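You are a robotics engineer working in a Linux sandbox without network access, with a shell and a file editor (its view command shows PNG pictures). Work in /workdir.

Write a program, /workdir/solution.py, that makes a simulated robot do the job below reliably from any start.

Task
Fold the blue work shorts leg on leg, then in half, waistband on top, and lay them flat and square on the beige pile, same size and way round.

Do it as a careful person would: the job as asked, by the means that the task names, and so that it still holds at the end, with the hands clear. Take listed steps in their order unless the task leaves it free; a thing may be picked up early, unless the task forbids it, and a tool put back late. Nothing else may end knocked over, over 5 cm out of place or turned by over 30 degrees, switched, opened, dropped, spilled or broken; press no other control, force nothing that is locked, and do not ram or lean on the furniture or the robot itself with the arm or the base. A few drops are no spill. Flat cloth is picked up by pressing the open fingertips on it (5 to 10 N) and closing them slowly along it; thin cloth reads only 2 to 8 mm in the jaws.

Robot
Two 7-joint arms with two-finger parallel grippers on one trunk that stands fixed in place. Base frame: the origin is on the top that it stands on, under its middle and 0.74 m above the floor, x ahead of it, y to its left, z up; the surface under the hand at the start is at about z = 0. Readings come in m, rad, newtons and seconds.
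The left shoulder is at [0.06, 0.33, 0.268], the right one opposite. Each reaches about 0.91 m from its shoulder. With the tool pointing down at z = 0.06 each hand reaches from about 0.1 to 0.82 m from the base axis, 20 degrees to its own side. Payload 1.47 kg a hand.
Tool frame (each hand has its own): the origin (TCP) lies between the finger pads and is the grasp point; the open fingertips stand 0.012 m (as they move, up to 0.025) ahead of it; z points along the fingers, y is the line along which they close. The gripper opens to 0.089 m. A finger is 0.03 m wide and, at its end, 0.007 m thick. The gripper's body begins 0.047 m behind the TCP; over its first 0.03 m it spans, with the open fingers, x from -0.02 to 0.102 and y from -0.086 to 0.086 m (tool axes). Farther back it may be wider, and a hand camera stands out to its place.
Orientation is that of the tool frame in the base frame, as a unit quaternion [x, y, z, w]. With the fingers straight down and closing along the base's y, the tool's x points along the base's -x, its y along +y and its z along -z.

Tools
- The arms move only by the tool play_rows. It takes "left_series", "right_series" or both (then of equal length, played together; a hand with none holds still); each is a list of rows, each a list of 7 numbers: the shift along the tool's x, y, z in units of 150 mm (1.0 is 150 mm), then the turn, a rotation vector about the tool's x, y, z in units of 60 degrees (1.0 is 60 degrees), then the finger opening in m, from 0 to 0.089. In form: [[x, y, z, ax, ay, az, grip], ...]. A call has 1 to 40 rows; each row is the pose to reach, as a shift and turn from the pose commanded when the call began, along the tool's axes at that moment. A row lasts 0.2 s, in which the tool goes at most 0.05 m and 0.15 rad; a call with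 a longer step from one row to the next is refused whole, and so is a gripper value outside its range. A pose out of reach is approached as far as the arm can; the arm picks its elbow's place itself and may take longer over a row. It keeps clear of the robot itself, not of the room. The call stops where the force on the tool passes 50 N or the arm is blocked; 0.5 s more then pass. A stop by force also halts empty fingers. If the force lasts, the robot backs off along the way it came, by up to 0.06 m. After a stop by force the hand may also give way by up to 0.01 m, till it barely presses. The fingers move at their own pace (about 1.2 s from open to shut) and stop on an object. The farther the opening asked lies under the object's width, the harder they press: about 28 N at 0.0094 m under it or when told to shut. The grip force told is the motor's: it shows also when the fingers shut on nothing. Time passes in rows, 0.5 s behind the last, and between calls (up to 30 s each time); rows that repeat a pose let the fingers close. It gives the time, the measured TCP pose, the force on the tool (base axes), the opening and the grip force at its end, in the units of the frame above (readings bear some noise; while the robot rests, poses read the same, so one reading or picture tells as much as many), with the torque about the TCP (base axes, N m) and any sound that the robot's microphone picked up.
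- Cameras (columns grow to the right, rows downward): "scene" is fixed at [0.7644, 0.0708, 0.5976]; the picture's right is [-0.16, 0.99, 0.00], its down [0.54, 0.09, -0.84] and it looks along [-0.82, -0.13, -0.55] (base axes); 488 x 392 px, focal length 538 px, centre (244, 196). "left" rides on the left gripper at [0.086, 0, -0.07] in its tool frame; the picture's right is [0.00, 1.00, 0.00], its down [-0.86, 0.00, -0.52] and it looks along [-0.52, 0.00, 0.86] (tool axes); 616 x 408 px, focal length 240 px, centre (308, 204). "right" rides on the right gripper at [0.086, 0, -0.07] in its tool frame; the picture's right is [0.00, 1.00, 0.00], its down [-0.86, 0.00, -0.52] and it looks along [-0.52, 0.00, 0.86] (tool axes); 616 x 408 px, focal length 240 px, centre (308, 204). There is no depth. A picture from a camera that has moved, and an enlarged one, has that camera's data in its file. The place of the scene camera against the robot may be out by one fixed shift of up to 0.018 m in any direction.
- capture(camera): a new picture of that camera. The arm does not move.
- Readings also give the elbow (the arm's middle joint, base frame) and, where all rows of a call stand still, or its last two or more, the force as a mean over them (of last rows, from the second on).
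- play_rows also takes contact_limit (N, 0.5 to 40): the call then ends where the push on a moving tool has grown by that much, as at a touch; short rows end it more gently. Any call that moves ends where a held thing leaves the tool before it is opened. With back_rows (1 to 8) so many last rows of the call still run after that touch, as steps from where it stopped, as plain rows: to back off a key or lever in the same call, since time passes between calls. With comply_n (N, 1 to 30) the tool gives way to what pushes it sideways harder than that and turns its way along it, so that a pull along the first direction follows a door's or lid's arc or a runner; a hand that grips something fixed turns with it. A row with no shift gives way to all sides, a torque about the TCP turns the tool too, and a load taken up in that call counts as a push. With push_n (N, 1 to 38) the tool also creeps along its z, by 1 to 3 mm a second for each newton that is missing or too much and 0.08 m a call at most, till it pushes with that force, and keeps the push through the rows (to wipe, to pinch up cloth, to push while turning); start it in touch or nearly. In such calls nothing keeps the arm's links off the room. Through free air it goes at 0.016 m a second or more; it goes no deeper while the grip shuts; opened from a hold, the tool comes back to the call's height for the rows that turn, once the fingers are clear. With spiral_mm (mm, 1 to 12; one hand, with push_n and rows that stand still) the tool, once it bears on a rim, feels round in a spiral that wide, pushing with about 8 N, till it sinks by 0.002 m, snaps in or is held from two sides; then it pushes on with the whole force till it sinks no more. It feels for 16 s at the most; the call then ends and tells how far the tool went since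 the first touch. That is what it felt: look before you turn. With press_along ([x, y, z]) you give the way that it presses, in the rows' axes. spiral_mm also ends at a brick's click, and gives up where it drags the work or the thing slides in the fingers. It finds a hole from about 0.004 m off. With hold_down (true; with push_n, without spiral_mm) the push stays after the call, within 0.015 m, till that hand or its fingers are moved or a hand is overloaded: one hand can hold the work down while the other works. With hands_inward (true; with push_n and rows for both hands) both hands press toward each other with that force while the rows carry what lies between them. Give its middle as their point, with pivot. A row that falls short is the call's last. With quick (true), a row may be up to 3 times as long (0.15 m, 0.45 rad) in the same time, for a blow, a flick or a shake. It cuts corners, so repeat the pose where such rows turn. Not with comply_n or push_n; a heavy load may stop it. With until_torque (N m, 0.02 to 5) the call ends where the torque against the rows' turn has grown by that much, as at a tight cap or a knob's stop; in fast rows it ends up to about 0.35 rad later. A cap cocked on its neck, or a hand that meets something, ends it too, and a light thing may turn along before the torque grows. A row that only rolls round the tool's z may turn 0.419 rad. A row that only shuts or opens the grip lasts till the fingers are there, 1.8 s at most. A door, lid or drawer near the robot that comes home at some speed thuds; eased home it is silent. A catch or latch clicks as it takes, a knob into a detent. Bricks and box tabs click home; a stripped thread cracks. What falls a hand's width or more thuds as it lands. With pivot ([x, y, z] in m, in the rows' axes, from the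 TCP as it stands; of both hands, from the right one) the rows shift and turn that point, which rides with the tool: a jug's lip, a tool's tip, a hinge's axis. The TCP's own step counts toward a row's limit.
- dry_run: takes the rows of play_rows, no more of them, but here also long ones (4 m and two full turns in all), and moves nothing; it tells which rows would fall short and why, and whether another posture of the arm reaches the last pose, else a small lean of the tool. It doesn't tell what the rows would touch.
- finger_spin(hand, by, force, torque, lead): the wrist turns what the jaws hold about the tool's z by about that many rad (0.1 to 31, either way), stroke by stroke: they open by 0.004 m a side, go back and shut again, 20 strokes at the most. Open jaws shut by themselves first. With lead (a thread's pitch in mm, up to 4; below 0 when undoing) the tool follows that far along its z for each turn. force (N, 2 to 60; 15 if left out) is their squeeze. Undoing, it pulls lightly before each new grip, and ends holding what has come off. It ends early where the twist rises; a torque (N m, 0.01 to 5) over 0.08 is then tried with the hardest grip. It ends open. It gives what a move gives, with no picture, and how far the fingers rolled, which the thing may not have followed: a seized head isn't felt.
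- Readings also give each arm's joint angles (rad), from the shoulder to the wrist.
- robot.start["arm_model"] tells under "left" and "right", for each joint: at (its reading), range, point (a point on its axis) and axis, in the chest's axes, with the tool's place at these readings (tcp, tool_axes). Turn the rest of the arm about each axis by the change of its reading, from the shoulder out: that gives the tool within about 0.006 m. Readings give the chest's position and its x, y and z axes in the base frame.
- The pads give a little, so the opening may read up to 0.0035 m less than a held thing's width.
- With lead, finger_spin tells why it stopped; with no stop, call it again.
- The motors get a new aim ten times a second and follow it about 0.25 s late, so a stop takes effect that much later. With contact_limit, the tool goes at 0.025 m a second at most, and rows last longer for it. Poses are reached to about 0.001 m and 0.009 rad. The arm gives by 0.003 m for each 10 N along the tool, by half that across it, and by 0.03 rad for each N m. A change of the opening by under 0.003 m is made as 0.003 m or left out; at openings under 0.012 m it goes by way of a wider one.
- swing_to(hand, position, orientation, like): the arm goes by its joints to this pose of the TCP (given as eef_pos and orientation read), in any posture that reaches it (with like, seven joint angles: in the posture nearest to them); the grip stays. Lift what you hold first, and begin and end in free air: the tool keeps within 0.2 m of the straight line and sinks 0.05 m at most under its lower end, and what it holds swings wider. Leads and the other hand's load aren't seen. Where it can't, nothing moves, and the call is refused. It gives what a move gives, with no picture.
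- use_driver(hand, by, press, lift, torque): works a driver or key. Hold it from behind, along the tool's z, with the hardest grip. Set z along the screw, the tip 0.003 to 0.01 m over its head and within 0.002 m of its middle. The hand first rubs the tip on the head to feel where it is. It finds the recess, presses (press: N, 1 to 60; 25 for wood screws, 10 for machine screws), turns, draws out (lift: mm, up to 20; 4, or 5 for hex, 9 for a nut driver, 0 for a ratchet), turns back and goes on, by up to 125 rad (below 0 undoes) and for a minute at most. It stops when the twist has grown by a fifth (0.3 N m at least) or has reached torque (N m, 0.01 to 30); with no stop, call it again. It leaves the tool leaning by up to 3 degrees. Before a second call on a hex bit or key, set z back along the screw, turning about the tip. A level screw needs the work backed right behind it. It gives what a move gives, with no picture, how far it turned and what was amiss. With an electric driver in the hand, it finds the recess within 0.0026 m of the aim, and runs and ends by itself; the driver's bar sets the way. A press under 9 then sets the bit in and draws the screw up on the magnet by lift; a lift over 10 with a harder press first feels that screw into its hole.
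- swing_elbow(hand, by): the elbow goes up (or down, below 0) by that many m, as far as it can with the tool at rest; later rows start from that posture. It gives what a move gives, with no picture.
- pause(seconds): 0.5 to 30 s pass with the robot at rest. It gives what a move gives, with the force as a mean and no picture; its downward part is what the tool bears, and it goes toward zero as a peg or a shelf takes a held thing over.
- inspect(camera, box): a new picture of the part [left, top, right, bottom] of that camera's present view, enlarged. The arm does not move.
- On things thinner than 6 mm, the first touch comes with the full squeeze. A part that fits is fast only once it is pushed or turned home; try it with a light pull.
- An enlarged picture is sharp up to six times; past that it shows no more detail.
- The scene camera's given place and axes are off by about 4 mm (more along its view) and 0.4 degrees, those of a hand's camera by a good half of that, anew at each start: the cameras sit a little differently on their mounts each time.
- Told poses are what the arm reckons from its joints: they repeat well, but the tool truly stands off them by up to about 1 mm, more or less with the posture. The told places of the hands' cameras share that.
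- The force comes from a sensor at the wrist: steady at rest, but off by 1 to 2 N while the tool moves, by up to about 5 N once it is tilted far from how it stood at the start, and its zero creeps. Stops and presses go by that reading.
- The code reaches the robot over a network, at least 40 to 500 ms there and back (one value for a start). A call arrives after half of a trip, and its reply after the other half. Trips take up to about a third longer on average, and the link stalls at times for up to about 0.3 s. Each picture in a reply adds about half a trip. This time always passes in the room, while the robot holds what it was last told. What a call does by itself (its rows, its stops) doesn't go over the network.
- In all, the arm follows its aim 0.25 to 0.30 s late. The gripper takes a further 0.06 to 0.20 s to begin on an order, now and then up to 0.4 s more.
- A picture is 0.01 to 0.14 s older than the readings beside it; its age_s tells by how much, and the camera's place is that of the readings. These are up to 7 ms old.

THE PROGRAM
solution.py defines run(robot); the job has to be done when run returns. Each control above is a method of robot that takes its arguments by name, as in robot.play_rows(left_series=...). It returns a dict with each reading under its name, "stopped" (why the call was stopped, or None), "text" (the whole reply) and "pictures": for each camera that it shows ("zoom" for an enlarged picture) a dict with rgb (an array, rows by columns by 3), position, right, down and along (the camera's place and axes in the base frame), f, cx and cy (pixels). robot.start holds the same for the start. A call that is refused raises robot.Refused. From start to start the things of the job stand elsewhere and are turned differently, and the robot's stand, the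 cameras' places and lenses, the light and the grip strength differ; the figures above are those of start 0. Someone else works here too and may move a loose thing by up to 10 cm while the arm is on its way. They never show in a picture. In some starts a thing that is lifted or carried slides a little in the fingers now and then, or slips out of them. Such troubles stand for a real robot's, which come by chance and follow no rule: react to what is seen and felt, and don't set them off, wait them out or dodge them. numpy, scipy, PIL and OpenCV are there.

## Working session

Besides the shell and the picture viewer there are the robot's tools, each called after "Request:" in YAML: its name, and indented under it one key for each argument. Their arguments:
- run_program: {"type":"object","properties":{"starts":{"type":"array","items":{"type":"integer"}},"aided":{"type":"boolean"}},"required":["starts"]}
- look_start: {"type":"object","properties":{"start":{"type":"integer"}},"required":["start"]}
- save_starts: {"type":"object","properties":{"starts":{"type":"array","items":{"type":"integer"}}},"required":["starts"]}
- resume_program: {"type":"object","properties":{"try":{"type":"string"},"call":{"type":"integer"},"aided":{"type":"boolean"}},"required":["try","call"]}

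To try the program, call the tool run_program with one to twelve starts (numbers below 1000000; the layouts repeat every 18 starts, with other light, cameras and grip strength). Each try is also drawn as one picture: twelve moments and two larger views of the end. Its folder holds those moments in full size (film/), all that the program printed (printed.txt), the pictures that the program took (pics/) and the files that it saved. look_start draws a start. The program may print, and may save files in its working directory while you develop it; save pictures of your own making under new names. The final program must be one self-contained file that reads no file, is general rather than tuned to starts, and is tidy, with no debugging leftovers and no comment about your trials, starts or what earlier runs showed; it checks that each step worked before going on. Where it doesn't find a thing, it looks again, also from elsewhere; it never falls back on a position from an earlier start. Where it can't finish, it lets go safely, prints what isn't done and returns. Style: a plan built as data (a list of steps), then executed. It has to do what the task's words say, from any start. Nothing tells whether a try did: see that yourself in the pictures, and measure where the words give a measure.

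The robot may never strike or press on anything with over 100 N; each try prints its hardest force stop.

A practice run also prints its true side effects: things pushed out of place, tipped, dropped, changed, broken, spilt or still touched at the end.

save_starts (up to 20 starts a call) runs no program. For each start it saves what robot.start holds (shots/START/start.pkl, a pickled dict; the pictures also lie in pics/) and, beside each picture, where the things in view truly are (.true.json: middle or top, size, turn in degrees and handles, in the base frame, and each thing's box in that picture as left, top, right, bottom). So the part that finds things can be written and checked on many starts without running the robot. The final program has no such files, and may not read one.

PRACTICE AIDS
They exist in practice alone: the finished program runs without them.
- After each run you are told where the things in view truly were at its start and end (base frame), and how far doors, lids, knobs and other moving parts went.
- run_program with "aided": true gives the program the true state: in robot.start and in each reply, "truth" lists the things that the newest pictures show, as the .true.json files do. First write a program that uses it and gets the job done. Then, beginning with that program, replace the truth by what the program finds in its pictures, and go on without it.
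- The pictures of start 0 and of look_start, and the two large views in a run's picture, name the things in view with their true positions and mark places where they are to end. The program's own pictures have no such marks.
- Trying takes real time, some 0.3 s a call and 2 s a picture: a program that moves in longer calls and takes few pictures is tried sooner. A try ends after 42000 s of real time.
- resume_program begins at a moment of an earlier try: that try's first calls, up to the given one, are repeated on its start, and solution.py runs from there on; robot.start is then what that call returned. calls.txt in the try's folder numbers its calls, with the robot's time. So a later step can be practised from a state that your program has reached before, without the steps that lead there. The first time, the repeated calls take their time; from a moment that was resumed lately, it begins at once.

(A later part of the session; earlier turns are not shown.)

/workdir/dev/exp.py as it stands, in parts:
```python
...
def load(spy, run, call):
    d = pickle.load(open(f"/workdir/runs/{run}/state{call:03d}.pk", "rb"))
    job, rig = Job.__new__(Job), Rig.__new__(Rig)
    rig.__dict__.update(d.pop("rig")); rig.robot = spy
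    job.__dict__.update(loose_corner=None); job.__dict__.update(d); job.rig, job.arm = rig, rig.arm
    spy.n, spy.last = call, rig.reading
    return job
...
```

Request:
run_program:
  starts: [169,209,198,203,204,206]
  aided: true

```text
start 169: the program ran to its end; ended at 242 s after 119 calls; force stops 0; side effects: none; picture: runs/018_start169/film.png
truly, at the start (base frame, m): blue work shorts middle [0.257, -0.231, 0.027], its own corners (two of the hem, then the upper outer ends) [[0.221, -0.186, 0.001], [0.205, -0.31, 0.001], [0.212, -0.252, 0.013], [0.17, -0.214, 0.001]], the middle of its top edge [0.208, -0.365, 0.033], 24% lying open; folded beige work shorts middle [0.32, 0.16, 0.024], turned 105.0 degrees; folded beige work shorts middle [0.328, 0.153, 0.008], turned 102.0 degrees
truly, at the end (base frame, m): blue work shorts middle [0.339, 0.143, 0.042], its own corners (two of the hem, then the upper outer ends) [[0.252, 0.271, 0.034], [0.206, 0.267, 0.043], [0.181, 0.156, 0.046], [0.194, 0.155, 0.058]], the middle of its top edge [0.225, -0.023, 0.051], 31% lying open; folded beige work shorts middle [0.32, 0.16, 0.024], turned 105.0 degrees; folded beige work shorts middle [0.328, 0.153, 0.008], turned 102.0 degrees
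0 s: find the pile and the shorts
15 s: unfold the shorts in the air
trouble: stopped in row 4 (left hand): the arm was blocked (forearm on something outside); the commanded pose is now the measured one
50 s: unfold the shorts in the air
90 s: spread them with the waistband flat
117 s: lay them flat by the waistband
157 s: fold leg on leg
204 s: fold them in half and lay them on the pile
234 s: check that they lie square on the pile
Done: the shorts lie folded on the pile.

start 209: the program ran to its end; ended at 346 s after 185 calls; force stops 0; side effects: pressed on lift sheet with the arm or base; picture: runs/018_start209/film.png
truly, at the start (base frame, m): blue work shorts middle [0.266, -0.338, 0.027], its own corners (two of the hem, then the upper outer ends) [[0.24, -0.287, 0.001], [0.199, -0.405, 0.001], [0.217, -0.35, 0.013], [0.184, -0.304, 0.001]], the middle of its top edge [0.191, -0.459, 0.034], 24% lying open; folded beige work shorts middle [0.311, 0.192, 0.024], turned 93.0 degrees; folded beige work shorts middle [0.319, 0.193, 0.008], turned 90.0 degrees
truly, at the end (base frame, m): blue work shorts middle [0.36, -0.21, 0.004], its own corners (two of the hem, then the upper outer ends) [[0.326, -0.525, 0.011], [0.582, 0.025, -0.073], [0.184, -0.1, 0.015], [0.184, -0.111, 0.045]], the middle of its top edge [0.172, -0.271, 0.018], 60% lying open; folded beige work shorts middle [0.311, 0.192, 0.024], turned 93.0 degrees; folded beige work shorts middle [0.319, 0.193, 0.008], turned 90.0 degrees
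0 s: find the pile and the shorts
15 s: unfold the shorts in the air
67 s: spread them with the waistband flat
93 s: lay them flat by the waistband
137 s: fold leg on leg
trouble: stopped in row 3 (left hand): the arm was blocked (forearm on something outside); the commanded pose is now the measured one
171 s: unfold the shorts in the air
247 s: spread them with the waistband flat
274 s: lay them flat by the waistband
320 s: fold leg on leg
trouble: stopped in row 3 (left hand): the arm was blocked (forearm on something outside); the commanded pose is now the measured one
Not done: fold leg on leg; fold them in half and lay them on the pile; check that they lie square on the pile

start 198: the program ran to its end; ended at 211 s after 97 calls; force stops 0; side effects: none; picture: runs/018_start198/film.png
truly, at the start (base frame, m): blue work shorts middle [0.244, -0.018, 0.027], its own corners (two of the hem, then the upper outer ends) [[0.284, -0.059, 0.002], [0.29, 0.065, 0.001], [0.288, 0.008, 0.013], [0.333, -0.027, 0.001]], the middle of its top edge [0.282, 0.12, 0.034], 24% lying open; leaflet middle [0.761, 0.125, 0.133], turned 90.0 degrees; folded beige work shorts middle [0.309, -0.406, 0.024], turned -91.0 degrees; folded beige work shorts middle [0.301, -0.406, 0.008], turned -94.0 degrees
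truly, at the end (base frame, m): blue work shorts middle [0.303, -0.385, 0.042], its own corners (two of the hem, then the upper outer ends) [[0.33, -0.521, 0.033], [0.362, -0.541, 0.037], [0.46, -0.445, 0.021], [0.445, -0.449, 0.055]], the middle of its top edge [0.467, -0.27, 0.052], 31% lying open; folded beige work shorts middle [0.309, -0.406, 0.024], turned -91.0 degrees; folded beige work shorts middle [0.301, -0.406, 0.008], turned -94.0 degrees
0 s: find the pile and the shorts
12 s: unfold the shorts in the air
62 s: spread them with the waistband flat
90 s: lay them flat by the waistband
130 s: fold leg on leg
179 s: fold them in half and lay them on the pile
204 s: check that they lie square on the pile
Done: the shorts lie folded on the pile.

start 203: the program ran to its end; ended at 212 s after 107 calls; force stops 0; side effects: none; picture: runs/018_start203/film.png
truly, at the start (base frame, m): blue work shorts middle [0.255, -0.176, 0.027], its own corners (two of the hem, then the upper outer ends) [[0.216, -0.134, 0.002], [0.207, -0.258, 0.001], [0.21, -0.2, 0.013], [0.166, -0.165, 0.001]], the middle of its top edge [0.214, -0.313, 0.033], 24% lying open; folded beige work shorts middle [0.359, 0.24, 0.024], turned 100.0 degrees; folded beige work shorts middle [0.365, 0.236, 0.008], turned 98.0 degrees
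truly, at the end (base frame, m): blue work shorts middle [0.377, 0.228, 0.044], its own corners (two of the hem, then the upper outer ends) [[0.334, 0.349, 0.033], [0.259, 0.344, 0.041], [0.242, 0.259, 0.046], [0.229, 0.28, 0.056]], the middle of its top edge [0.235, 0.103, 0.054], 29% lying open; folded beige work shorts middle [0.36, 0.24, 0.024], turned 100.0 degrees; folded beige work shorts middle [0.365, 0.236, 0.008], turned 98.0 degrees
0 s: find the pile and the shorts
15 s: unfold the shorts in the air
68 s: spread them with the waistband flat
100 s: lay them flat by the waistband
134 s: fold leg on leg
178 s: fold them in half and lay them on the pile
206 s: check that they lie square on the pile
Done: the shorts lie folded on the pile.

start 204: the program ran to its end; ended at 454 s after 215 calls; force stops 0; side effects: none; picture: runs/018_start204/film.png
truly, at the start (base frame, m): blue work shorts middle [0.318, -0.282, 0.027], its own corners (two of the hem, then the upper outer ends) [[0.27, -0.25, 0.001], [0.291, -0.372, 0.001], [0.281, -0.315, 0.013], [0.23, -0.291, 0.001]], the middle of its top edge [0.31, -0.424, 0.034], 24% lying open; folded beige work shorts middle [0.357, 0.121, 0.024], turned 109.0 degrees; folded beige work shorts middle [0.368, 0.112, 0.008], turned 106.0 degrees
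truly, at the end (base frame, m): blue work shorts middle [0.386, 0.121, 0.045], its own corners (two of the hem, then the upper outer ends) [[0.338, 0.274, 0.032], [0.267, 0.242, 0.034], [0.282, 0.086, 0.054], [0.229, 0.099, 0.054]], the middle of its top edge [0.28, -0.054, 0.057], 33% lying open; folded beige work shorts middle [0.357, 0.121, 0.024], turned 109.0 degrees; folded beige work shorts middle [0.368, 0.112, 0.008], turned 106.0 degrees
0 s: find the pile and the shorts
15 s: unfold the shorts in the air
71 s: spread them with the waistband flat
98 s: lay them flat by the waistband
138 s: fold leg on leg
trouble: the legs do not lie on each other
195 s: unfold the shorts in the air
293 s: spread them with the waistband flat
322 s: lay them flat by the waistband
366 s: fold leg on leg
418 s: fold them in half and lay them on the pile
446 s: check that they lie square on the pile
Done: the shorts lie folded on the pile.

start 206: the program ran to its end; ended at 301 s after 144 calls; force stops 0; side effects: none; picture: runs/018_start206/film.png
truly, at the start (base frame, m): blue work shorts middle [0.331, -0.289, 0.027], its own corners (two of the hem, then the upper outer ends) [[0.288, -0.25, 0.002], [0.293, -0.375, 0.001], [0.29, -0.317, 0.013], [0.242, -0.287, 0.001]], the middle of its top edge [0.305, -0.429, 0.034], 24% lying open; folded beige work shorts middle [0.308, 0.163, 0.024], turned 83.0 degrees; folded beige work shorts middle [0.315, 0.155, 0.008], turned 81.0 degrees
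truly, at the end (base frame, m): blue work shorts middle [0.327, 0.139, 0.045], its own corners (two of the hem, then the upper outer ends) [[0.247, 0.285, 0.039], [0.288, 0.29, 0.034], [0.202, 0.242, 0.045], [0.214, 0.174, 0.052]], the middle of its top edge [0.166, 0.063, 0.046], 31% lying open; folded beige work shorts middle [0.308, 0.163, 0.024], turned 83.0 degrees; folded beige work shorts middle [0.315, 0.155, 0.008], turned 81.0 degrees
0 s: find the pile and the shorts
16 s: unfold the shorts in the air
96 s: spread them with the waistband flat
trouble: the waistband does not lie flat
118 s: unfold the shorts in the air
152 s: spread them with the waistband flat
179 s: lay them flat by the waistband
220 s: fold leg on leg
267 s: fold them in half and lay them on the pile
294 s: check that they lie square on the pile
Done: the shorts lie folded on the pile.
```

```bash
cd /workdir; ls runs | tail -8; for s in 169 209; do echo == $s; grep -n -B4 -A3 "TROUBLE" runs/018_start$s/log.txt | cut -c1-330; done; grep -c "hardest press\|leant" runs/018*/log.txt
```

```text
016_start169
016_start178
018_start169
018_start198
018_start203
018_start204
018_start206
018_start209
== 169
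27-[16 t39.8]   .. left joints allow a turn about the tool's z of: [4.363, -1.745]
28-[17 t39.8] pic s017_left_hang {'own_corners': [[0.472, -0.2, 0.674], [0.452, -0.172, 0.324], [0.442, -0.292, 0.392], [0.441, -0.171, 0.65]], 'neck': [0.337, -0.277, 0.556], 'lies_open': 0.11, 'top_z': 0.881}
29-[18 t41.6]   . play_rows 4 l p[ 0.514 -0.001  0.392] F[0.7, -0.4, 0.1] w0.0888 q[-1.53  0.02  1.81  1.99  1.35  1.18  1.25] stopped in row 4 (left hand): the arm was blocked (forearm on something outside); the commanded pose is now the measured one
30-[18 t41.6]   .. left joints allow a turn about the tool's z of: [4.363, -1.745] | the left forearm leant on something, up to 86 N | stopped in row 4 (left hand): the arm was blocked (forearm on something outside); the commanded pose is now the measured one
31:[18 t41.6] TROUBLE stopped in row 4 (left hand): the arm was blocked (forearm on something outside); the commanded pose is now the measured one
32-[18 t41.6] == recover
33-[19 t43.5]   . swing_elbow -0.05 l p[ 0.511 -0.016  0.38 ] F[0.7, -0.2, 0.5] w0.0888 q[-1.44 -0.06  1.72  1.99  1.4   1.21  1.24] stopped (left hand): the arm was blocked (forearm on something outside); the commanded pose is now the measured one
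34-[19 t43.5]   .. left hand out of reach, approached as far as the arm can: row 1 | the left forearm leant on something, up to 31 N
== 209
172-[82 t160.1] hem [ 0.155 -0.222] [0.465 0.295] [0.267 0.26 ]
173-[83 t161.9]   . swing_elbow -0.03596088346430326 l p[0.304 0.158 0.383] F[0.1, -0.2, 0.3] w0.0504 q[-0.38 -1.01  0.57  2.24  0.47  1.58  0.07] 
174-[84 t164.4]   . play_rows 3 l p[0.392 0.286 0.302] F[-0.1, 0.3, -0.5] w0.0504 q[-0.62 -0.28  0.66  2.02  0.13  1.67 -0.06] stopped in row 3 (left hand): the arm was blocked (forearm on something outside); the commanded pose is now the measured one
175-[84 t164.4]   .. left joints allow a turn about the tool's z of: [3.142, -4.363] | the left forearm leant on something, up to 299 N | hardest press of base, trunk or arm so far: 222 N | stopped in row 3 (left hand): the arm was blocked (forearm on something outside); the commanded pose is now the measured one
176:[84 t164.4] TROUBLE stopped in row 3 (left hand): the arm was blocked (forearm on something outside); the commanded pose is now the measured one
177-[84 t164.4] == recover
178-[85 t165.9]   . swing_elbow -0.05 l p[0.392 0.286 0.302] F[0.0, 0.0, -0.2] w0.0504 q[-1.33 -0.67  1.09  1.99  0.44  1.8  -0.44] 
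179-[85 t165.9]   .. hardest press of base, trunk or arm so far: 222 N
--
396-[181 t340.2]   . swing_elbow -0.037263619376044554 l p[0.304 0.158 0.383] F[-0.1, -0.2, 0.4] w0.0497 q[-0.37 -1.    0.56  2.24  0.47  1.58  0.07] 
397-[181 t340.2]   .. hardest press of base, trunk or arm so far: 222 N
398-[182 t342.7]   . play_rows 3 l p[0.397 0.28  0.302] F[-0.5, 0.1, -0.2] w0.0497 q[-0.58 -0.28  0.63  2.03  0.13  1.63 -0.07] stopped in row 3 (left hand): the arm was blocked (forearm on something outside); the commanded pose is now the measured one
399-[182 t342.7]   .. left joints allow a turn about the tool's z of: [3.142, -4.363] | the left forearm leant on something, up to 234 N | hardest press of base, trunk or arm so far: 222 N | stopped in row 3 (left hand): the arm was blocked (forearm on something outside); the commanded pose is now the measured one
400:[182 t342.7] TROUBLE stopped in row 3 (left hand): the arm was blocked (forearm on something outside); the commanded pose is now the measured one
401-[183 t344.3]   . play_rows 1 l p[0.397 0.281 0.301] F[-0.5, 0.2, -0.2] w0.0888 q[-0.58 -0.28  0.63  2.03  0.13  1.63 -0.07] r p[ 0.288 -0.29   0.589] F[0.1, 0.0, 0.8] w0.0883 q[ 0.28 -0.63 -0.    1.54 -0.08  1.96  0.22] 
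402-[183 t344.3]   .. left joints allow a turn about the tool's z of: [3.142, -4.363] | right joints allow a turn about the tool's z of: [4.189, -4.363] | hardest press of base, trunk or arm so far: 222 N
403-[184 t345.6]   . swing_elbow -0.017429229822266135 l p[0.397 0.28  0.302] F[-0.2, 0.0, -0.2] w0.0888 q[-1.02 -0.44  0.96  2.02  0.28  1.68 -0.24] 
runs/018_start169/log.txt:2
runs/018_start198/log.txt:0
runs/018_start203/log.txt:0
runs/018_start204/log.txt:0
runs/018_start206/log.txt:1
runs/018_start209/log.txt:84
```

```bash
cd /workdir; FREE=1 YR="(-0.7,0.55)" COLS=5 python3 dev/tops.py 018 "t_wide,t_waist,t_legs,t_recover" 0.0032; for s in 204 206; do echo == $s; grep -v "\]   \.\|\] pic\|tip1\|survey\|stretch\|\] end" runs/018_start$s/log.txt | cut -c1-230; done
```

```text
== 204
[0 t0.0] == look_round
[6 t12.0] round [ 0.259 -0.086] [0.698 1.103] [ 0.279 -0.063] 0.30994954569879996 1.0 [ 0.376 -0.296] [-0.  1.] 0.3850000000000125 {'left'}
[7 t14.8] == hang_by_hems
[11 t23.4] pinch {'right': (array([ 0.227, -0.177,  0.035]), array([ 1.4, -1.7,  8.8]), np.float64(4.8))}
[20 t37.0] tip2 [ 0.421 -0.267  0.37 ]
[22 t43.1] took 3.6
[22 t43.1] span 0.4657045522646305
[33 t61.6] tip2 [ 0.334 -0.167  0.195]
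[35 t70.9] took 3.2
[35 t70.9] span 0.6460555239296387
[35 t70.9] == spread_by_hems
[35 t70.9] place 0.6657608695652014 [ 0.145 -0.3  ] 0.0
[50 t98.1] hips 0.0037791553686551604 (array([ 0.479, -0.3  ]), np.float64(3.1392734136818703))
[50 t98.1] == lay_by_waist
[50 t98.1] hips 0.0037791553686551604 (array([ 0.479, -0.3  ]), np.float64(3.1392734136818703))
[50 t98.1] corner [-0.003  0.18 ]
[50 t98.1] corner [ 0.004 -0.168]
[54 t110.0] pinch {'left': (array([ 0.463, -0.13 ,  0.029]), array([-1. , -0.8,  7.5]), np.float64(4.8)), 'right': (array([ 0.456, -0.461,  0.027]), array([-0.6,  0.7,  6.6]), np.float64(7.6))}
[54 t110.0] place 0.5694574786136057 [ 0.22 -0.33] 0.0
[59 t120.7] hang
[69 t138.4] hips 0.00199356000946906 (array([ 0.183, -0.328]), np.float64(-0.05332409651733627))
[69 t138.4] covered 1.0 [-0.262  0.264]
[69 t138.4] == fold_legs
[69 t138.4] corner [ 0.003 -0.172]
[69 t138.4] corner [0.017 0.189]
[72 t148.5] pinch {'right': (array([ 0.195, -0.482,  0.029]), array([0.7, 0.7, 8.1]), np.float64(5.2))}
[79 t160.0] hem [ 0.155 -0.239] [0.465 0.296] [0.267 0.257]
[83 t175.4] pinch {'right': (array([ 0.33 , -0.556,  0.027]), array([0.1, 1.9, 7.1]), np.float64(4.0))}
[91 t191.4] strip 0.008391025415941911 (array([-0.023,  0.026]), np.float64(-0.12842911972633386))
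[91 t191.4] TROUBLE the legs do not lie on each other
[91 t191.4] == recover
[95 t194.9] hips 0.01622505074786438 (array([ 0.368, -0.095]), np.float64(-1.3897397346669287))
[95 t194.9] == hang_by_hems
[99 t205.1] pinch {'right': (array([ 0.195, -0.178,  0.031]), array([ 2.5, -1.6,  7. ]), np.float64(6.4))}
[108 t220.7] tip2 [ 0.472 -0.284  0.4  ]
[110 t229.9] took 3.2
[110 t229.9] span 0.4380019520504446
[121 t247.9] tip2 [ 0.268 -0.299  0.265]
[123 t252.9] took 2.8
[123 t252.9] span 0.584370909611353
[131 t266.9] tip2 [ 0.395 -0.219  0.205]
[133 t272.1] took 0.0
[142 t284.5] tip2 [ 0.404 -0.311  0.185]
[144 t292.8] took 4.4
[144 t292.8] span 0.6540289137339419
[144 t292.8] == spread_by_hems
[144 t292.8] place 0.6657608695652014 [ 0.145 -0.3  ] 0.0
[160 t321.6] hips 0.003162435287789409 (array([ 0.51 , -0.275]), np.float64(-3.040887704851455))
[160 t321.6] == lay_by_waist
[160 t321.6] hips 0.003162435287789409 (array([ 0.51 , -0.275]), np.float64(-3.040887704851455))
[160 t321.6] corner [0.004 0.184]
[160 t321.6] corner [ 0.009 -0.16 ]
[164 t337.7] pinch {'left': (array([ 0.471, -0.102,  0.029]), array([0.5, 0.4, 6.4]), np.float64(7.6)), 'right': (array([ 0.499, -0.43 ,  0.027]), array([-1. ,  0.6,  7.3]), np.float64(5.6))}
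[164 t337.7] place 0.5694574786136057 [ 0.22 -0.33] 0.0
[168 t347.8] hang
[178 t366.1] hips 0.0028627151531362273 (array([ 0.18 , -0.332]), np.float64(-0.07306431919308487))
[178 t366.1] covered 1.0 [-0.261  0.264]
[178 t366.1] == fold_legs
[178 t366.1] corner [ 0.01 -0.17]
[178 t366.1] corner [0.019 0.189]
[181 t380.7] pinch {'right': (array([ 0.195, -0.486,  0.029]), array([1. , 0.3, 5.8]), np.float64(6.0))}
[188 t392.9] hem [ 0.147 -0.233] [0.465 0.301] [0.267 0.261]
[192 t402.8] pinch {'right': (array([ 0.319, -0.558,  0.027]), array([-0.2,  2.8,  9.2]), np.float64(4.0))}
[200 t418.4] strip 0.006170051811685034 (array([-0.019,  0.031]), np.float64(-0.10575367843050243))
[200 t418.4] == fold_onto_pile
[200 t418.4] edges 0.026662277877459162 0.2682280577279863 [0.26  0.259] 0.25893266673780896
[204 t430.7] pinch {'left': (array([ 0.465, -0.125,  0.032]), array([ 0.4, -0.1, 10.1]), np.float64(10.4)), 'right': (array([ 0.434, -0.299,  0.031]), array([2.1, 0.7, 7.5]), np.float64(6.8))}
[205 t434.1] hang 1.4043564478357113
[208 t439.6] there 1.0419837351601322
[210 t446.1] == check_result
[215 t453.6] fit 0.009042811626878412 0.07545 0.0056187500000000005
[215 t453.6] result [-0.003  0.017 -0.005  0.014]
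== 206
[0 t0.0] == look_round
[6 t13.3] round [ 0.255 -0.086] [0.69  1.103] [0.157 0.019] -0.1234988752608217 1.0 [ 0.347 -0.293] [-0.  1.] 0.3850000000000125 {'left'}
[7 t16.0] == hang_by_hems
[11 t25.0] pinch {'right': (array([ 0.247, -0.169,  0.033]), array([ 0.4, -1.2,  8.4]), np.float64(10.0))}
[22 t42.2] tip2 [ 0.406 -0.287  0.355]
[24 t48.3] took 3.6
[24 t48.3] span 0.48190350693888917
[35 t64.9] tip2 [ 0.28  -0.257  0.275]
[37 t73.0] took 3.2
[37 t73.0] span 0.5659805120319957
[45 t87.5] tip2 [ 0.42  -0.325  0.195]
[47 t95.9] took 6.7
[47 t95.9] span 0.6463405139707707
[47 t95.9] == spread_by_hems
[47 t95.9] place 0.6477971352134574 [ 0.145 -0.3  ] 0.0
[56 t115.5] hips 0.02041306237950681 (array([ 0.34 , -0.487]), np.float64(2.1188942166741693))
[56 t115.5] TROUBLE the waistband does not lie flat
[56 t115.5] == recover
[59 t117.8] hips 0.020514849275727304 (array([ 0.34 , -0.488]), np.float64(2.116812437443098))
[59 t117.8] == hang_by_hems
[64 t128.6] pinch {'right': (array([ 0.135, -0.056,  0.035]), array([ 0.2, -0.6,  7.7]), np.float64(7.2))}
[73 t143.6] tip2 [ 0.435 -0.255  0.2  ]
[75 t151.7] took 4.8
[75 t151.7] span 0.6363326645709774
[75 t151.7] == spread_by_hems
[75 t151.7] place 0.6563802227099624 [ 0.145 -0.3  ] 0.0
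[89 t178.7] hips 0.0016680741093805674 (array([ 0.481, -0.342]), np.float64(3.0543853103739202))
[89 t178.7] == lay_by_waist
[89 t178.7] hips 0.0016680741093805674 (array([ 0.481, -0.342]), np.float64(3.0543853103739202))
[89 t178.7] corner [0.006 0.177]
[89 t178.7] corner [ 0.004 -0.189]
[93 t190.9] pinch {'left': (array([ 0.47 , -0.172,  0.028]), array([-0.8, -0.3,  6.4]), np.float64(4.8)), 'right': (array([ 0.441, -0.522,  0.027]), array([-2. ,  1.5,  7.1]), np.float64(5.3))}
[93 t190.9] place 0.5420351224932127 [ 0.205 -0.33 ] 0.0
[97 t201.2] hang
[107 t220.2] hips 0.004279984501133516 (array([ 0.174, -0.321]), np.float64(-0.02984425173113303))
[107 t220.2] covered 0.9968253968253968 [-0.264  0.264]
[107 t220.2] == fold_legs
[107 t220.2] corner [ 0.002 -0.187]
[107 t220.2] corner [0.006 0.186]
[110 t228.0] pinch {'right': (array([ 0.187, -0.498,  0.029]), array([1.4, 2.4, 6.7]), np.float64(5.3))}
[117 t240.7] hem [ 0.108 -0.216] [0.465 0.297] [0.267 0.261]
[121 t251.5] pinch {'right': (array([ 0.282, -0.521,  0.027]), array([-0.4,  1.5,  6.7]), np.float64(3.6))}
[129 t267.1] strip 0.007005559035622039 (array([-0.028,  0.039]), np.float64(-0.023623899483949273))
[129 t267.1] == fold_onto_pile
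[129 t267.1] edges 0.002039235922758564 0.26494169311178256 [0.29  0.229] 0.22867912296008722
[132 t276.6] pinch {'left': (array([ 0.423, -0.1  ,  0.03 ]), array([ 0.1, -0.5,  7.7]), np.float64(11.2)), 'right': (array([ 0.415, -0.272,  0.031]), array([ 0.8, -0.3, 10.9]), np.float64(10.0))}
[133 t279.9] hang 0.2104027195182278
[135 t284.3] there 0.1423157360838181
[139 t293.8] == check_result
[144 t300.7] fit 0.007644537181305487 0.076475 0.0
[144 t300.7] result [ 0.004  0.007 -0.007  0.004]
```

View /tmp/m.png

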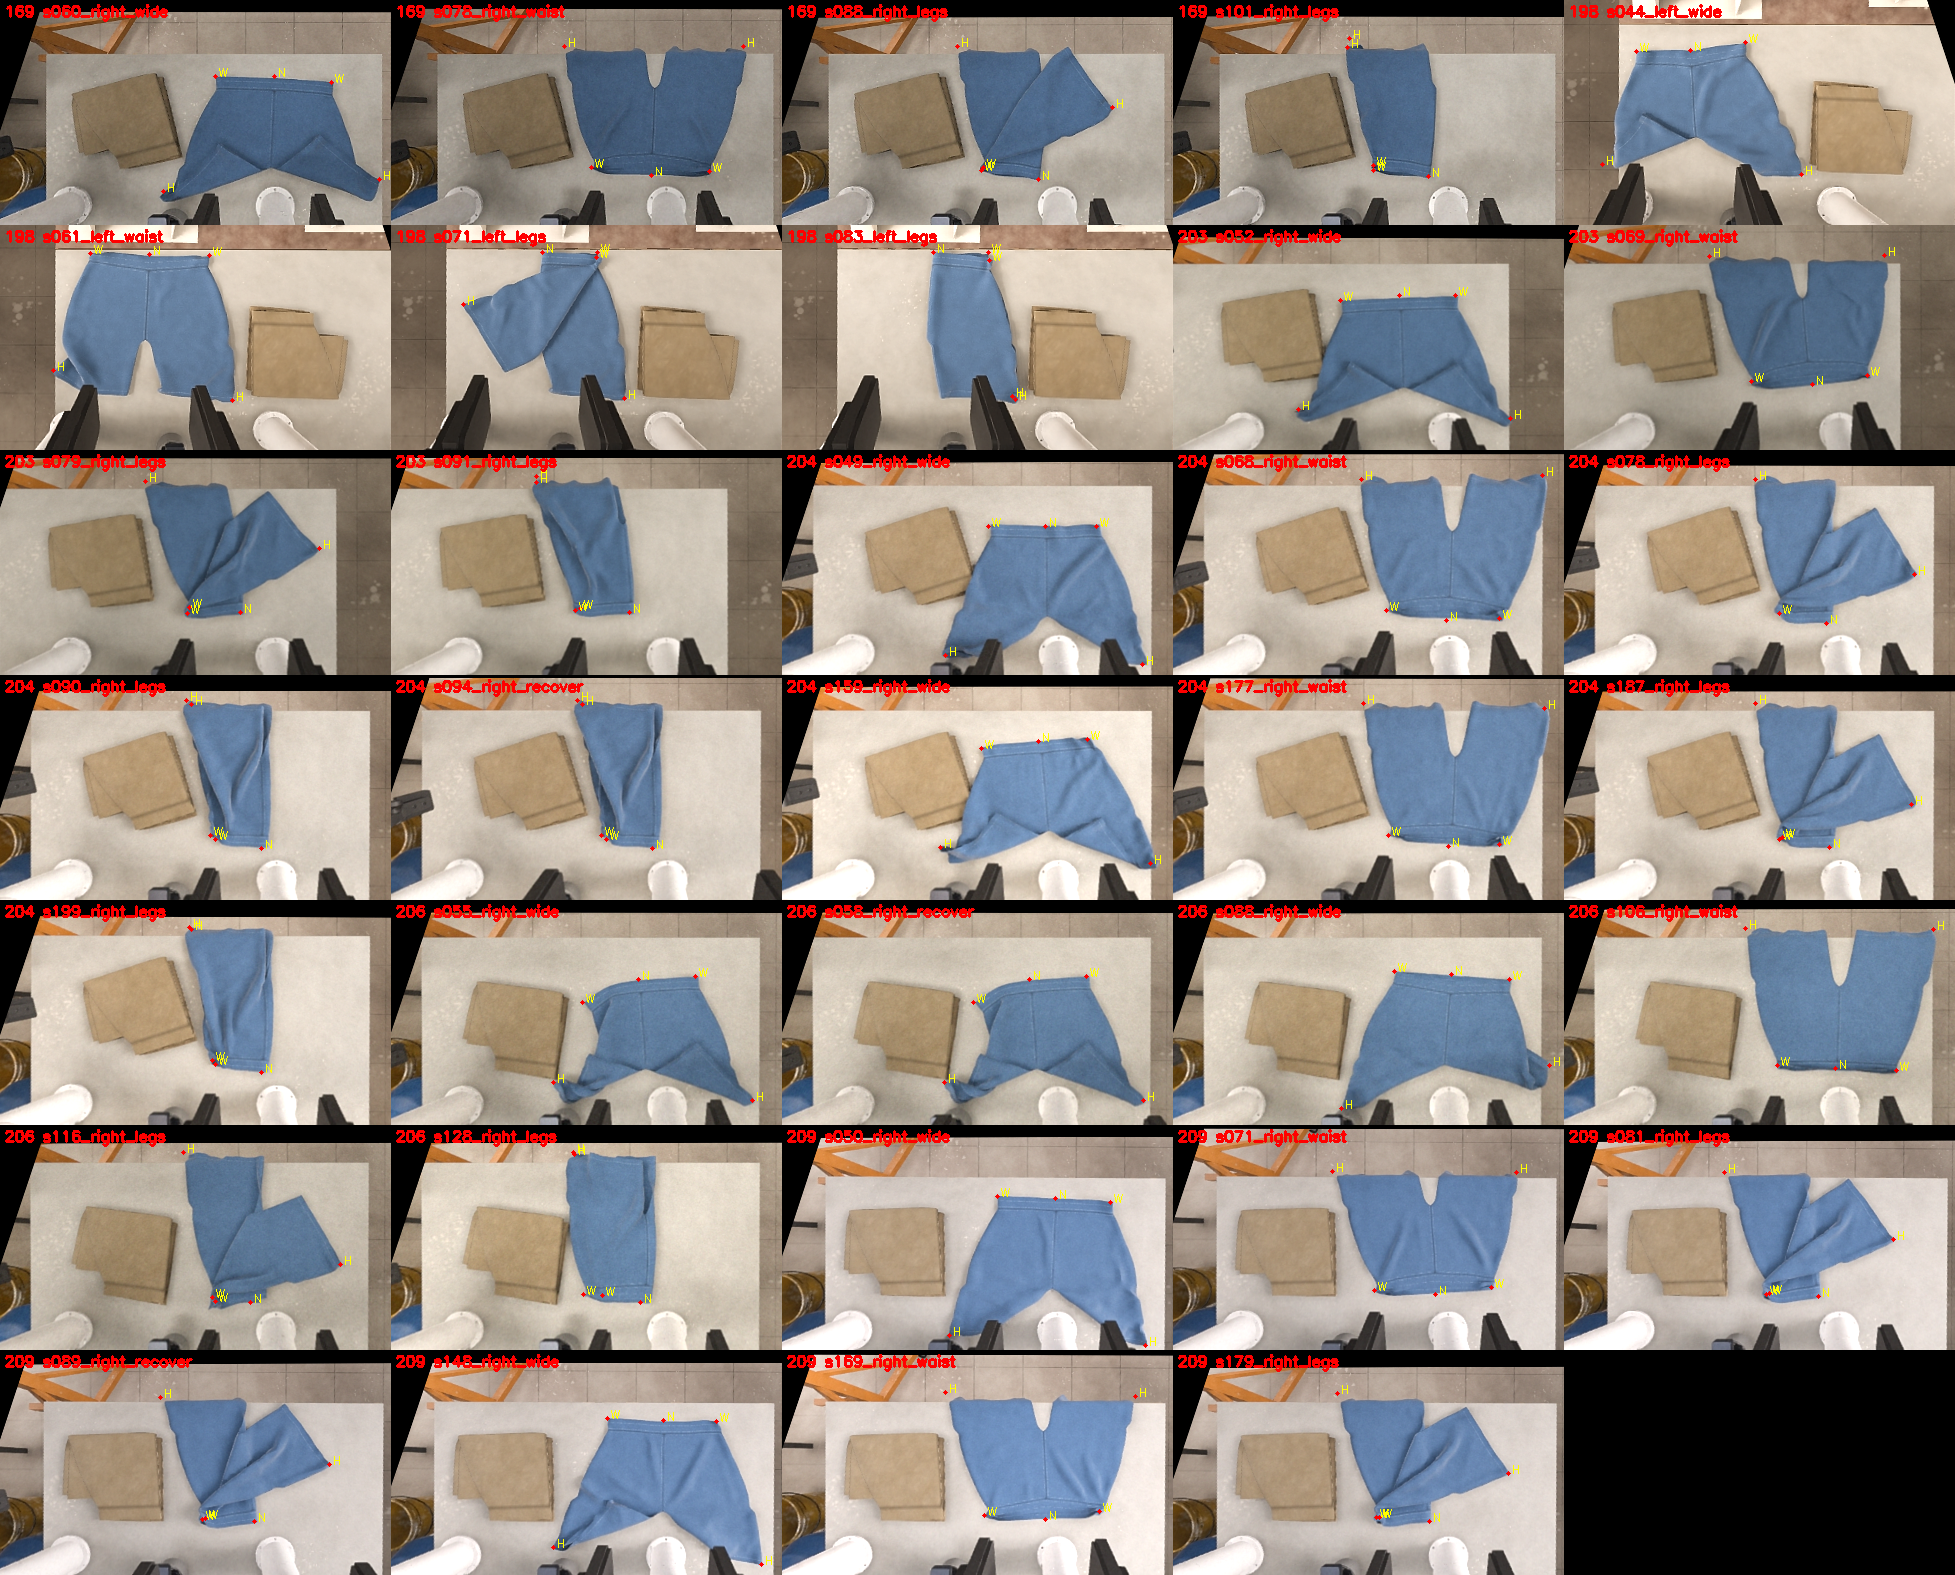

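```bash
cd /workdir; head -c 1500 runs/018_start209/calls.txt; echo; grep -B1 -h "leant" runs/018_start206/log.txt | cut -c1-300; sed -n 20,30p runs/018_start169/log.txt | grep -v "joints allow" | cut -c1-200; for f in runs/0*/log.txt; do grep -B1 "leant" $f | grep -v "^--" | awk -v f=$f '{ if ($0 ~ /leant/) {match($0,/the [a-z]+ [a-z]+ leant on something, up to [0-9]+ N/); print f, prev, substr($0,RSTART,RLENGTH)} else {match($0,/l p\[[^]]*\]/); a=substr($0,RSTART,RLENGTH); match($0,/q\[[^]]*\]/); prev=$1" "$4" "a" "substr($0,RSTART,RLENGTH)} }' | head -3; done | cut -c1-230; cat shots/169/start.pkl >/dev/null; python3 -c "
import pickle,json;s=pickle.load(open('/workdir/shots/169/start.pkl','rb'));print(json.dumps(s['arm_model']['left']))"
```

```text
1 2.0 s play_rows
2 5.4 s swing_to
3 9.6 s swing_to
4 13.0 s swing_to
5 13.1 s capture
6 13.2 s capture
7 15.3 s swing_to
8 17.3 s swing_to
9 18.4 s play_rows
10 19.6 s play_rows
11 24.2 s play_rows
12 28.5 s play_rows
13 29.7 s swing_elbow
14 31.4 s play_rows
15 32.8 s swing_elbow
16 34.6 s play_rows
17 34.7 s capture
18 36.3 s play_rows
19 36.4 s capture
20 37.7 s play_rows
21 37.8 s capture
22 40.2 s play_rows
23 43.8 s play_rows
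24 45.1 s swing_elbow
25 49.4 s play_rows
26 50.8 s swing_elbow
27 52.2 s play_rows
28 54.3 s play_rows
29 55.7 s play_rows
30 55.8 s capture
31 57.3 s play_rows
32 57.4 s capture
33 59.4 s play_rows
34 59.5 s capture
35 61.6 s play_rows
36 67.2 s play_rows
37 73.8 s play_rows
38 74.6 s play_rows
39 75.4 s play_rows
40 76.2 s play_rows
41 77.0 s play_rows
42 77.8 s play_rows
43 78.7 s play_rows
44 80.7 s play_rows
45 85.7 s play_rows
46 87.5 s play_rows
47 88.7 s play_rows
48 90.7 s swing_to
49 92.8 s swing_to
50 92.9 s capture
51 93.0 s capture
52 94.7 s swing_elbow
53 97.6 s play_rows
54 98.8 s play_rows
55 107.5 s play_rows
56 114.8 s play_rows
57 115.6 s play_rows
58 116.6 s play_rows
59 117.8 s swing_elbow
60 118.7 s play_rows
61 118.7 s capture
62 121.1 s play_rows
63 125.9 s play_rows
64 127.5 s play_rows
65 128.7 s swing_elbow
66 129.9 s play_rows
67 131.0 s swing_elbow
68 132.2 s play_rows
69 134.5 s swing_to
70 137.0 s swing_to
71 137.1 s capture
72 137.2 s capture
73 139.6 s play_rows
74 140.8 s play_rows
75 148.6 s play_rows
76 153.1 s
[111 t233.1]   . play_rows 22 r p[ 0.2   -0.154  0.041] F[0.7, -1.0, 2.5] w0.0048 q[ 0.65 -0.37  0.31  3.01  0.21  0.61 -0.11] 
[111 t233.1]   .. right joints allow a turn about the tool's z of: [3.142, -3.84] | the right upper arm leant on something, up to 8 N
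[13 t30.8]   . play_rows 8 r p[ 0.197 -0.101  0.034] F[1.4, -1.1, 7.1] w0.0072 q[ 1.03 -0.23  0.    2.97  0.    0.4  -0.01] 
[13 t30.8] pinch {'right': (array([ 0.197, -0.101,  0.034]), array([ 1.4, -1.1,  7.1]), np.float64(7.2))}
[14 t35.4]   . play_rows 19 r p[ 0.409 -0.255  0.858] F[-0.2, -0.7, -3.2] w0.0048 q[ 0.67 -0.42 -0.16  1.12 -0.35  1.22  0.16] 
[15 t36.9]   . swing_elbow -0.05366294776848751 l p[0.419 0.197 0.3  ] F[-0.2, -0.1, -0.2] w0.0888 q[-1.02 -0.78  0.99  2.12  0.63  1.54 -0.58] 
[16 t39.8]   . play_rows 10 l p[0.624 0.001 0.399] F[0.5, -0.2, 0.3] w0.0888 q[-2.14 -0.6   1.99  1.52  1.77  1.69  1.33] 
[17 t39.8] pic s017_left_hang {'own_corners': [[0.472, -0.2, 0.674], [0.452, -0.172, 0.324], [0.442, -0.292, 0.392], [0.441, -0.171, 0.65]], 'neck': [0.337, -0.277, 0.556], 'lies_open': 0.11, 'top_z':
[18 t41.6]   . play_rows 4 l p[ 0.514 -0.001  0.392] F[0.7, -0.4, 0.1] w0.0888 q[-1.53  0.02  1.81  1.99  1.35  1.18  1.25] stopped in row 4 (left hand): the arm was blocked (forearm on something outs
runs/011_start43/log.txt [1 swing_to l p[0.45 0.04 0.41] q[ 0.51 -0.07  0.09  1.64  0.08  1.42 -1.18] the left forearm leant on something, up to 123 N
runs/011_start43/log.txt [2 swing_to  q[-0.12 -0.62  0.43  1.89  0.16  1.53  0.29] the left forearm leant on something, up to 45 N
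runs/011_start43/log.txt [5 swing_to l p[0.442 0.039 0.404] q[ 0.52 -0.08  0.1   1.66  0.08  1.43 -1.12] the left forearm leant on something, up to 47 N
runs/012_start133/log.txt [1 swing_to l p[0.447 0.06  0.402] q[ 0.38 -0.09  0.22  1.66  0.01  1.46 -1.49] the left forearm leant on something, up to 74 N
runs/012_start133/log.txt [2 swing_to  q[-0.13 -0.62  0.43  1.89  0.17  1.54  0.28] the left forearm leant on something, up to 13 N
runs/012_start133/log.txt [5 swing_to l p[0.439 0.058 0.397] q[ 0.38 -0.1   0.23  1.69  0.02  1.46 -1.42] the left forearm leant on something, up to 46 N
runs/013_start146/log.txt [72 play_rows l p[0.603 0.508 0.428] q[-0.28  0.3  -0.05  1.11  0.01  1.6   0.48] the left wrist leant on something, up to 27 N
runs/013_start146/log.txt [73 play_rows l p[0.602 0.509 0.429] q[-0.28  0.3  -0.05  1.1   0.01  1.6   0.47] the left wrist leant on something, up to 11 N
runs/013_start146/log.txt [74 play_rows  q[ 0.65 -0.27  0.1   1.1   0.11  1.   -0.05] the left wrist leant on something, up to 5 N
runs/013_start151/log.txt [1 swing_to l p[0.452 0.064 0.373] q[ 0.39 -0.1   0.19  1.76  0.02  1.37 -1.5 ] the left forearm leant on something, up to 65 N
runs/013_start151/log.txt [2 swing_to  q[-0.14 -0.62  0.44  1.89  0.17  1.54  0.28] the left forearm leant on something, up to 46 N
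runs/013_start151/log.txt [5 swing_to l p[0.446 0.062 0.369] q[ 0.39 -0.11  0.2   1.78  0.03  1.37 -1.44] the left forearm leant on something, up to 49 N
runs/016_start169/log.txt [1 swing_to l p[ 0.342 -0.007  0.392] q[ 0.65 -0.18  0.19  1.77  0.05  1.47 -1.73] the left forearm leant on something, up to 63 N
runs/016_start169/log.txt [2 swing_to l p[ 0.344 -0.008  0.391] q[ 0.64 -0.18  0.2   1.78  0.05  1.46 -1.61] the left forearm leant on something, up to 42 N
runs/016_start169/log.txt [3 swing_to l p[0.35  0.002 0.398] q[ 0.62 -0.19  0.19  1.78  0.06  1.47 -1.52] the left forearm leant on something, up to 47 N
runs/018_start169/log.txt [18 play_rows l p[ 0.514 -0.001  0.392] q[-1.53  0.02  1.81  1.99  1.35  1.18  1.25] the left forearm leant on something, up to 86 N
runs/018_start169/log.txt [19 swing_elbow l p[ 0.511 -0.016  0.38 ] q[-1.44 -0.06  1.72  1.99  1.4   1.21  1.24] the left forearm leant on something, up to 31 N
runs/018_start206/log.txt [111 play_rows  q[ 0.65 -0.37  0.31  3.01  0.21  0.61 -0.11] 
runs/018_start209/log.txt [84 play_rows l p[0.392 0.286 0.302] q[-0.62 -0.28  0.66  2.02  0.13  1.67 -0.06] the left forearm leant on something, up to 299 N
runs/018_start209/log.txt [182 play_rows l p[0.397 0.28  0.302] q[-0.58 -0.28  0.63  2.03  0.13  1.63 -0.07] the left forearm leant on something, up to 234 N
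{"at": [0.84683, -0.08762, 0.10699, 1.74131, 0.00942, 1.48754, -2.18882], "range": [[-3.05433, 3.05433], [-2.02458, 2.05949], [-3.05433, 3.05433], [-0.05236, 3.15905], [-3.05433, 3.05433], [-1.65806, 3.10669], [-3.05433, 3.05433]], "point": [[0.06, 0.33, 0.0], [0.06, 0.33, 0.0], [0.043, 0.3492, 0.2919], [0.0733, 0.3065, 0.2965], [0.2742, 0.0227, 0.3451], [0.2742, 0.0227, 0.3451], [0.3182, -0.0392, 0.2481]], "axis": [[0.0, 0.0, -1.0], [0.7491, 0.6624, 0.0], [0.0579, -0.0655, -0.9962], [0.8154, 0.5789, 0.0093], [-0.5775, 0.8121, 0.0834], [0.8149, 0.5795, -0.0001], [0.0002, -0.0001, 1.0]], "slides": [false, false, false, false, false, false, false], "tcp": [0.3182, -0.0392, 0.0983], "tool_axes": [[-1.0, -0.0001, 0.0002], [-0.0001, 1.0, 0.0001], [-0.0002, 0.0001, -1.0]]}
```

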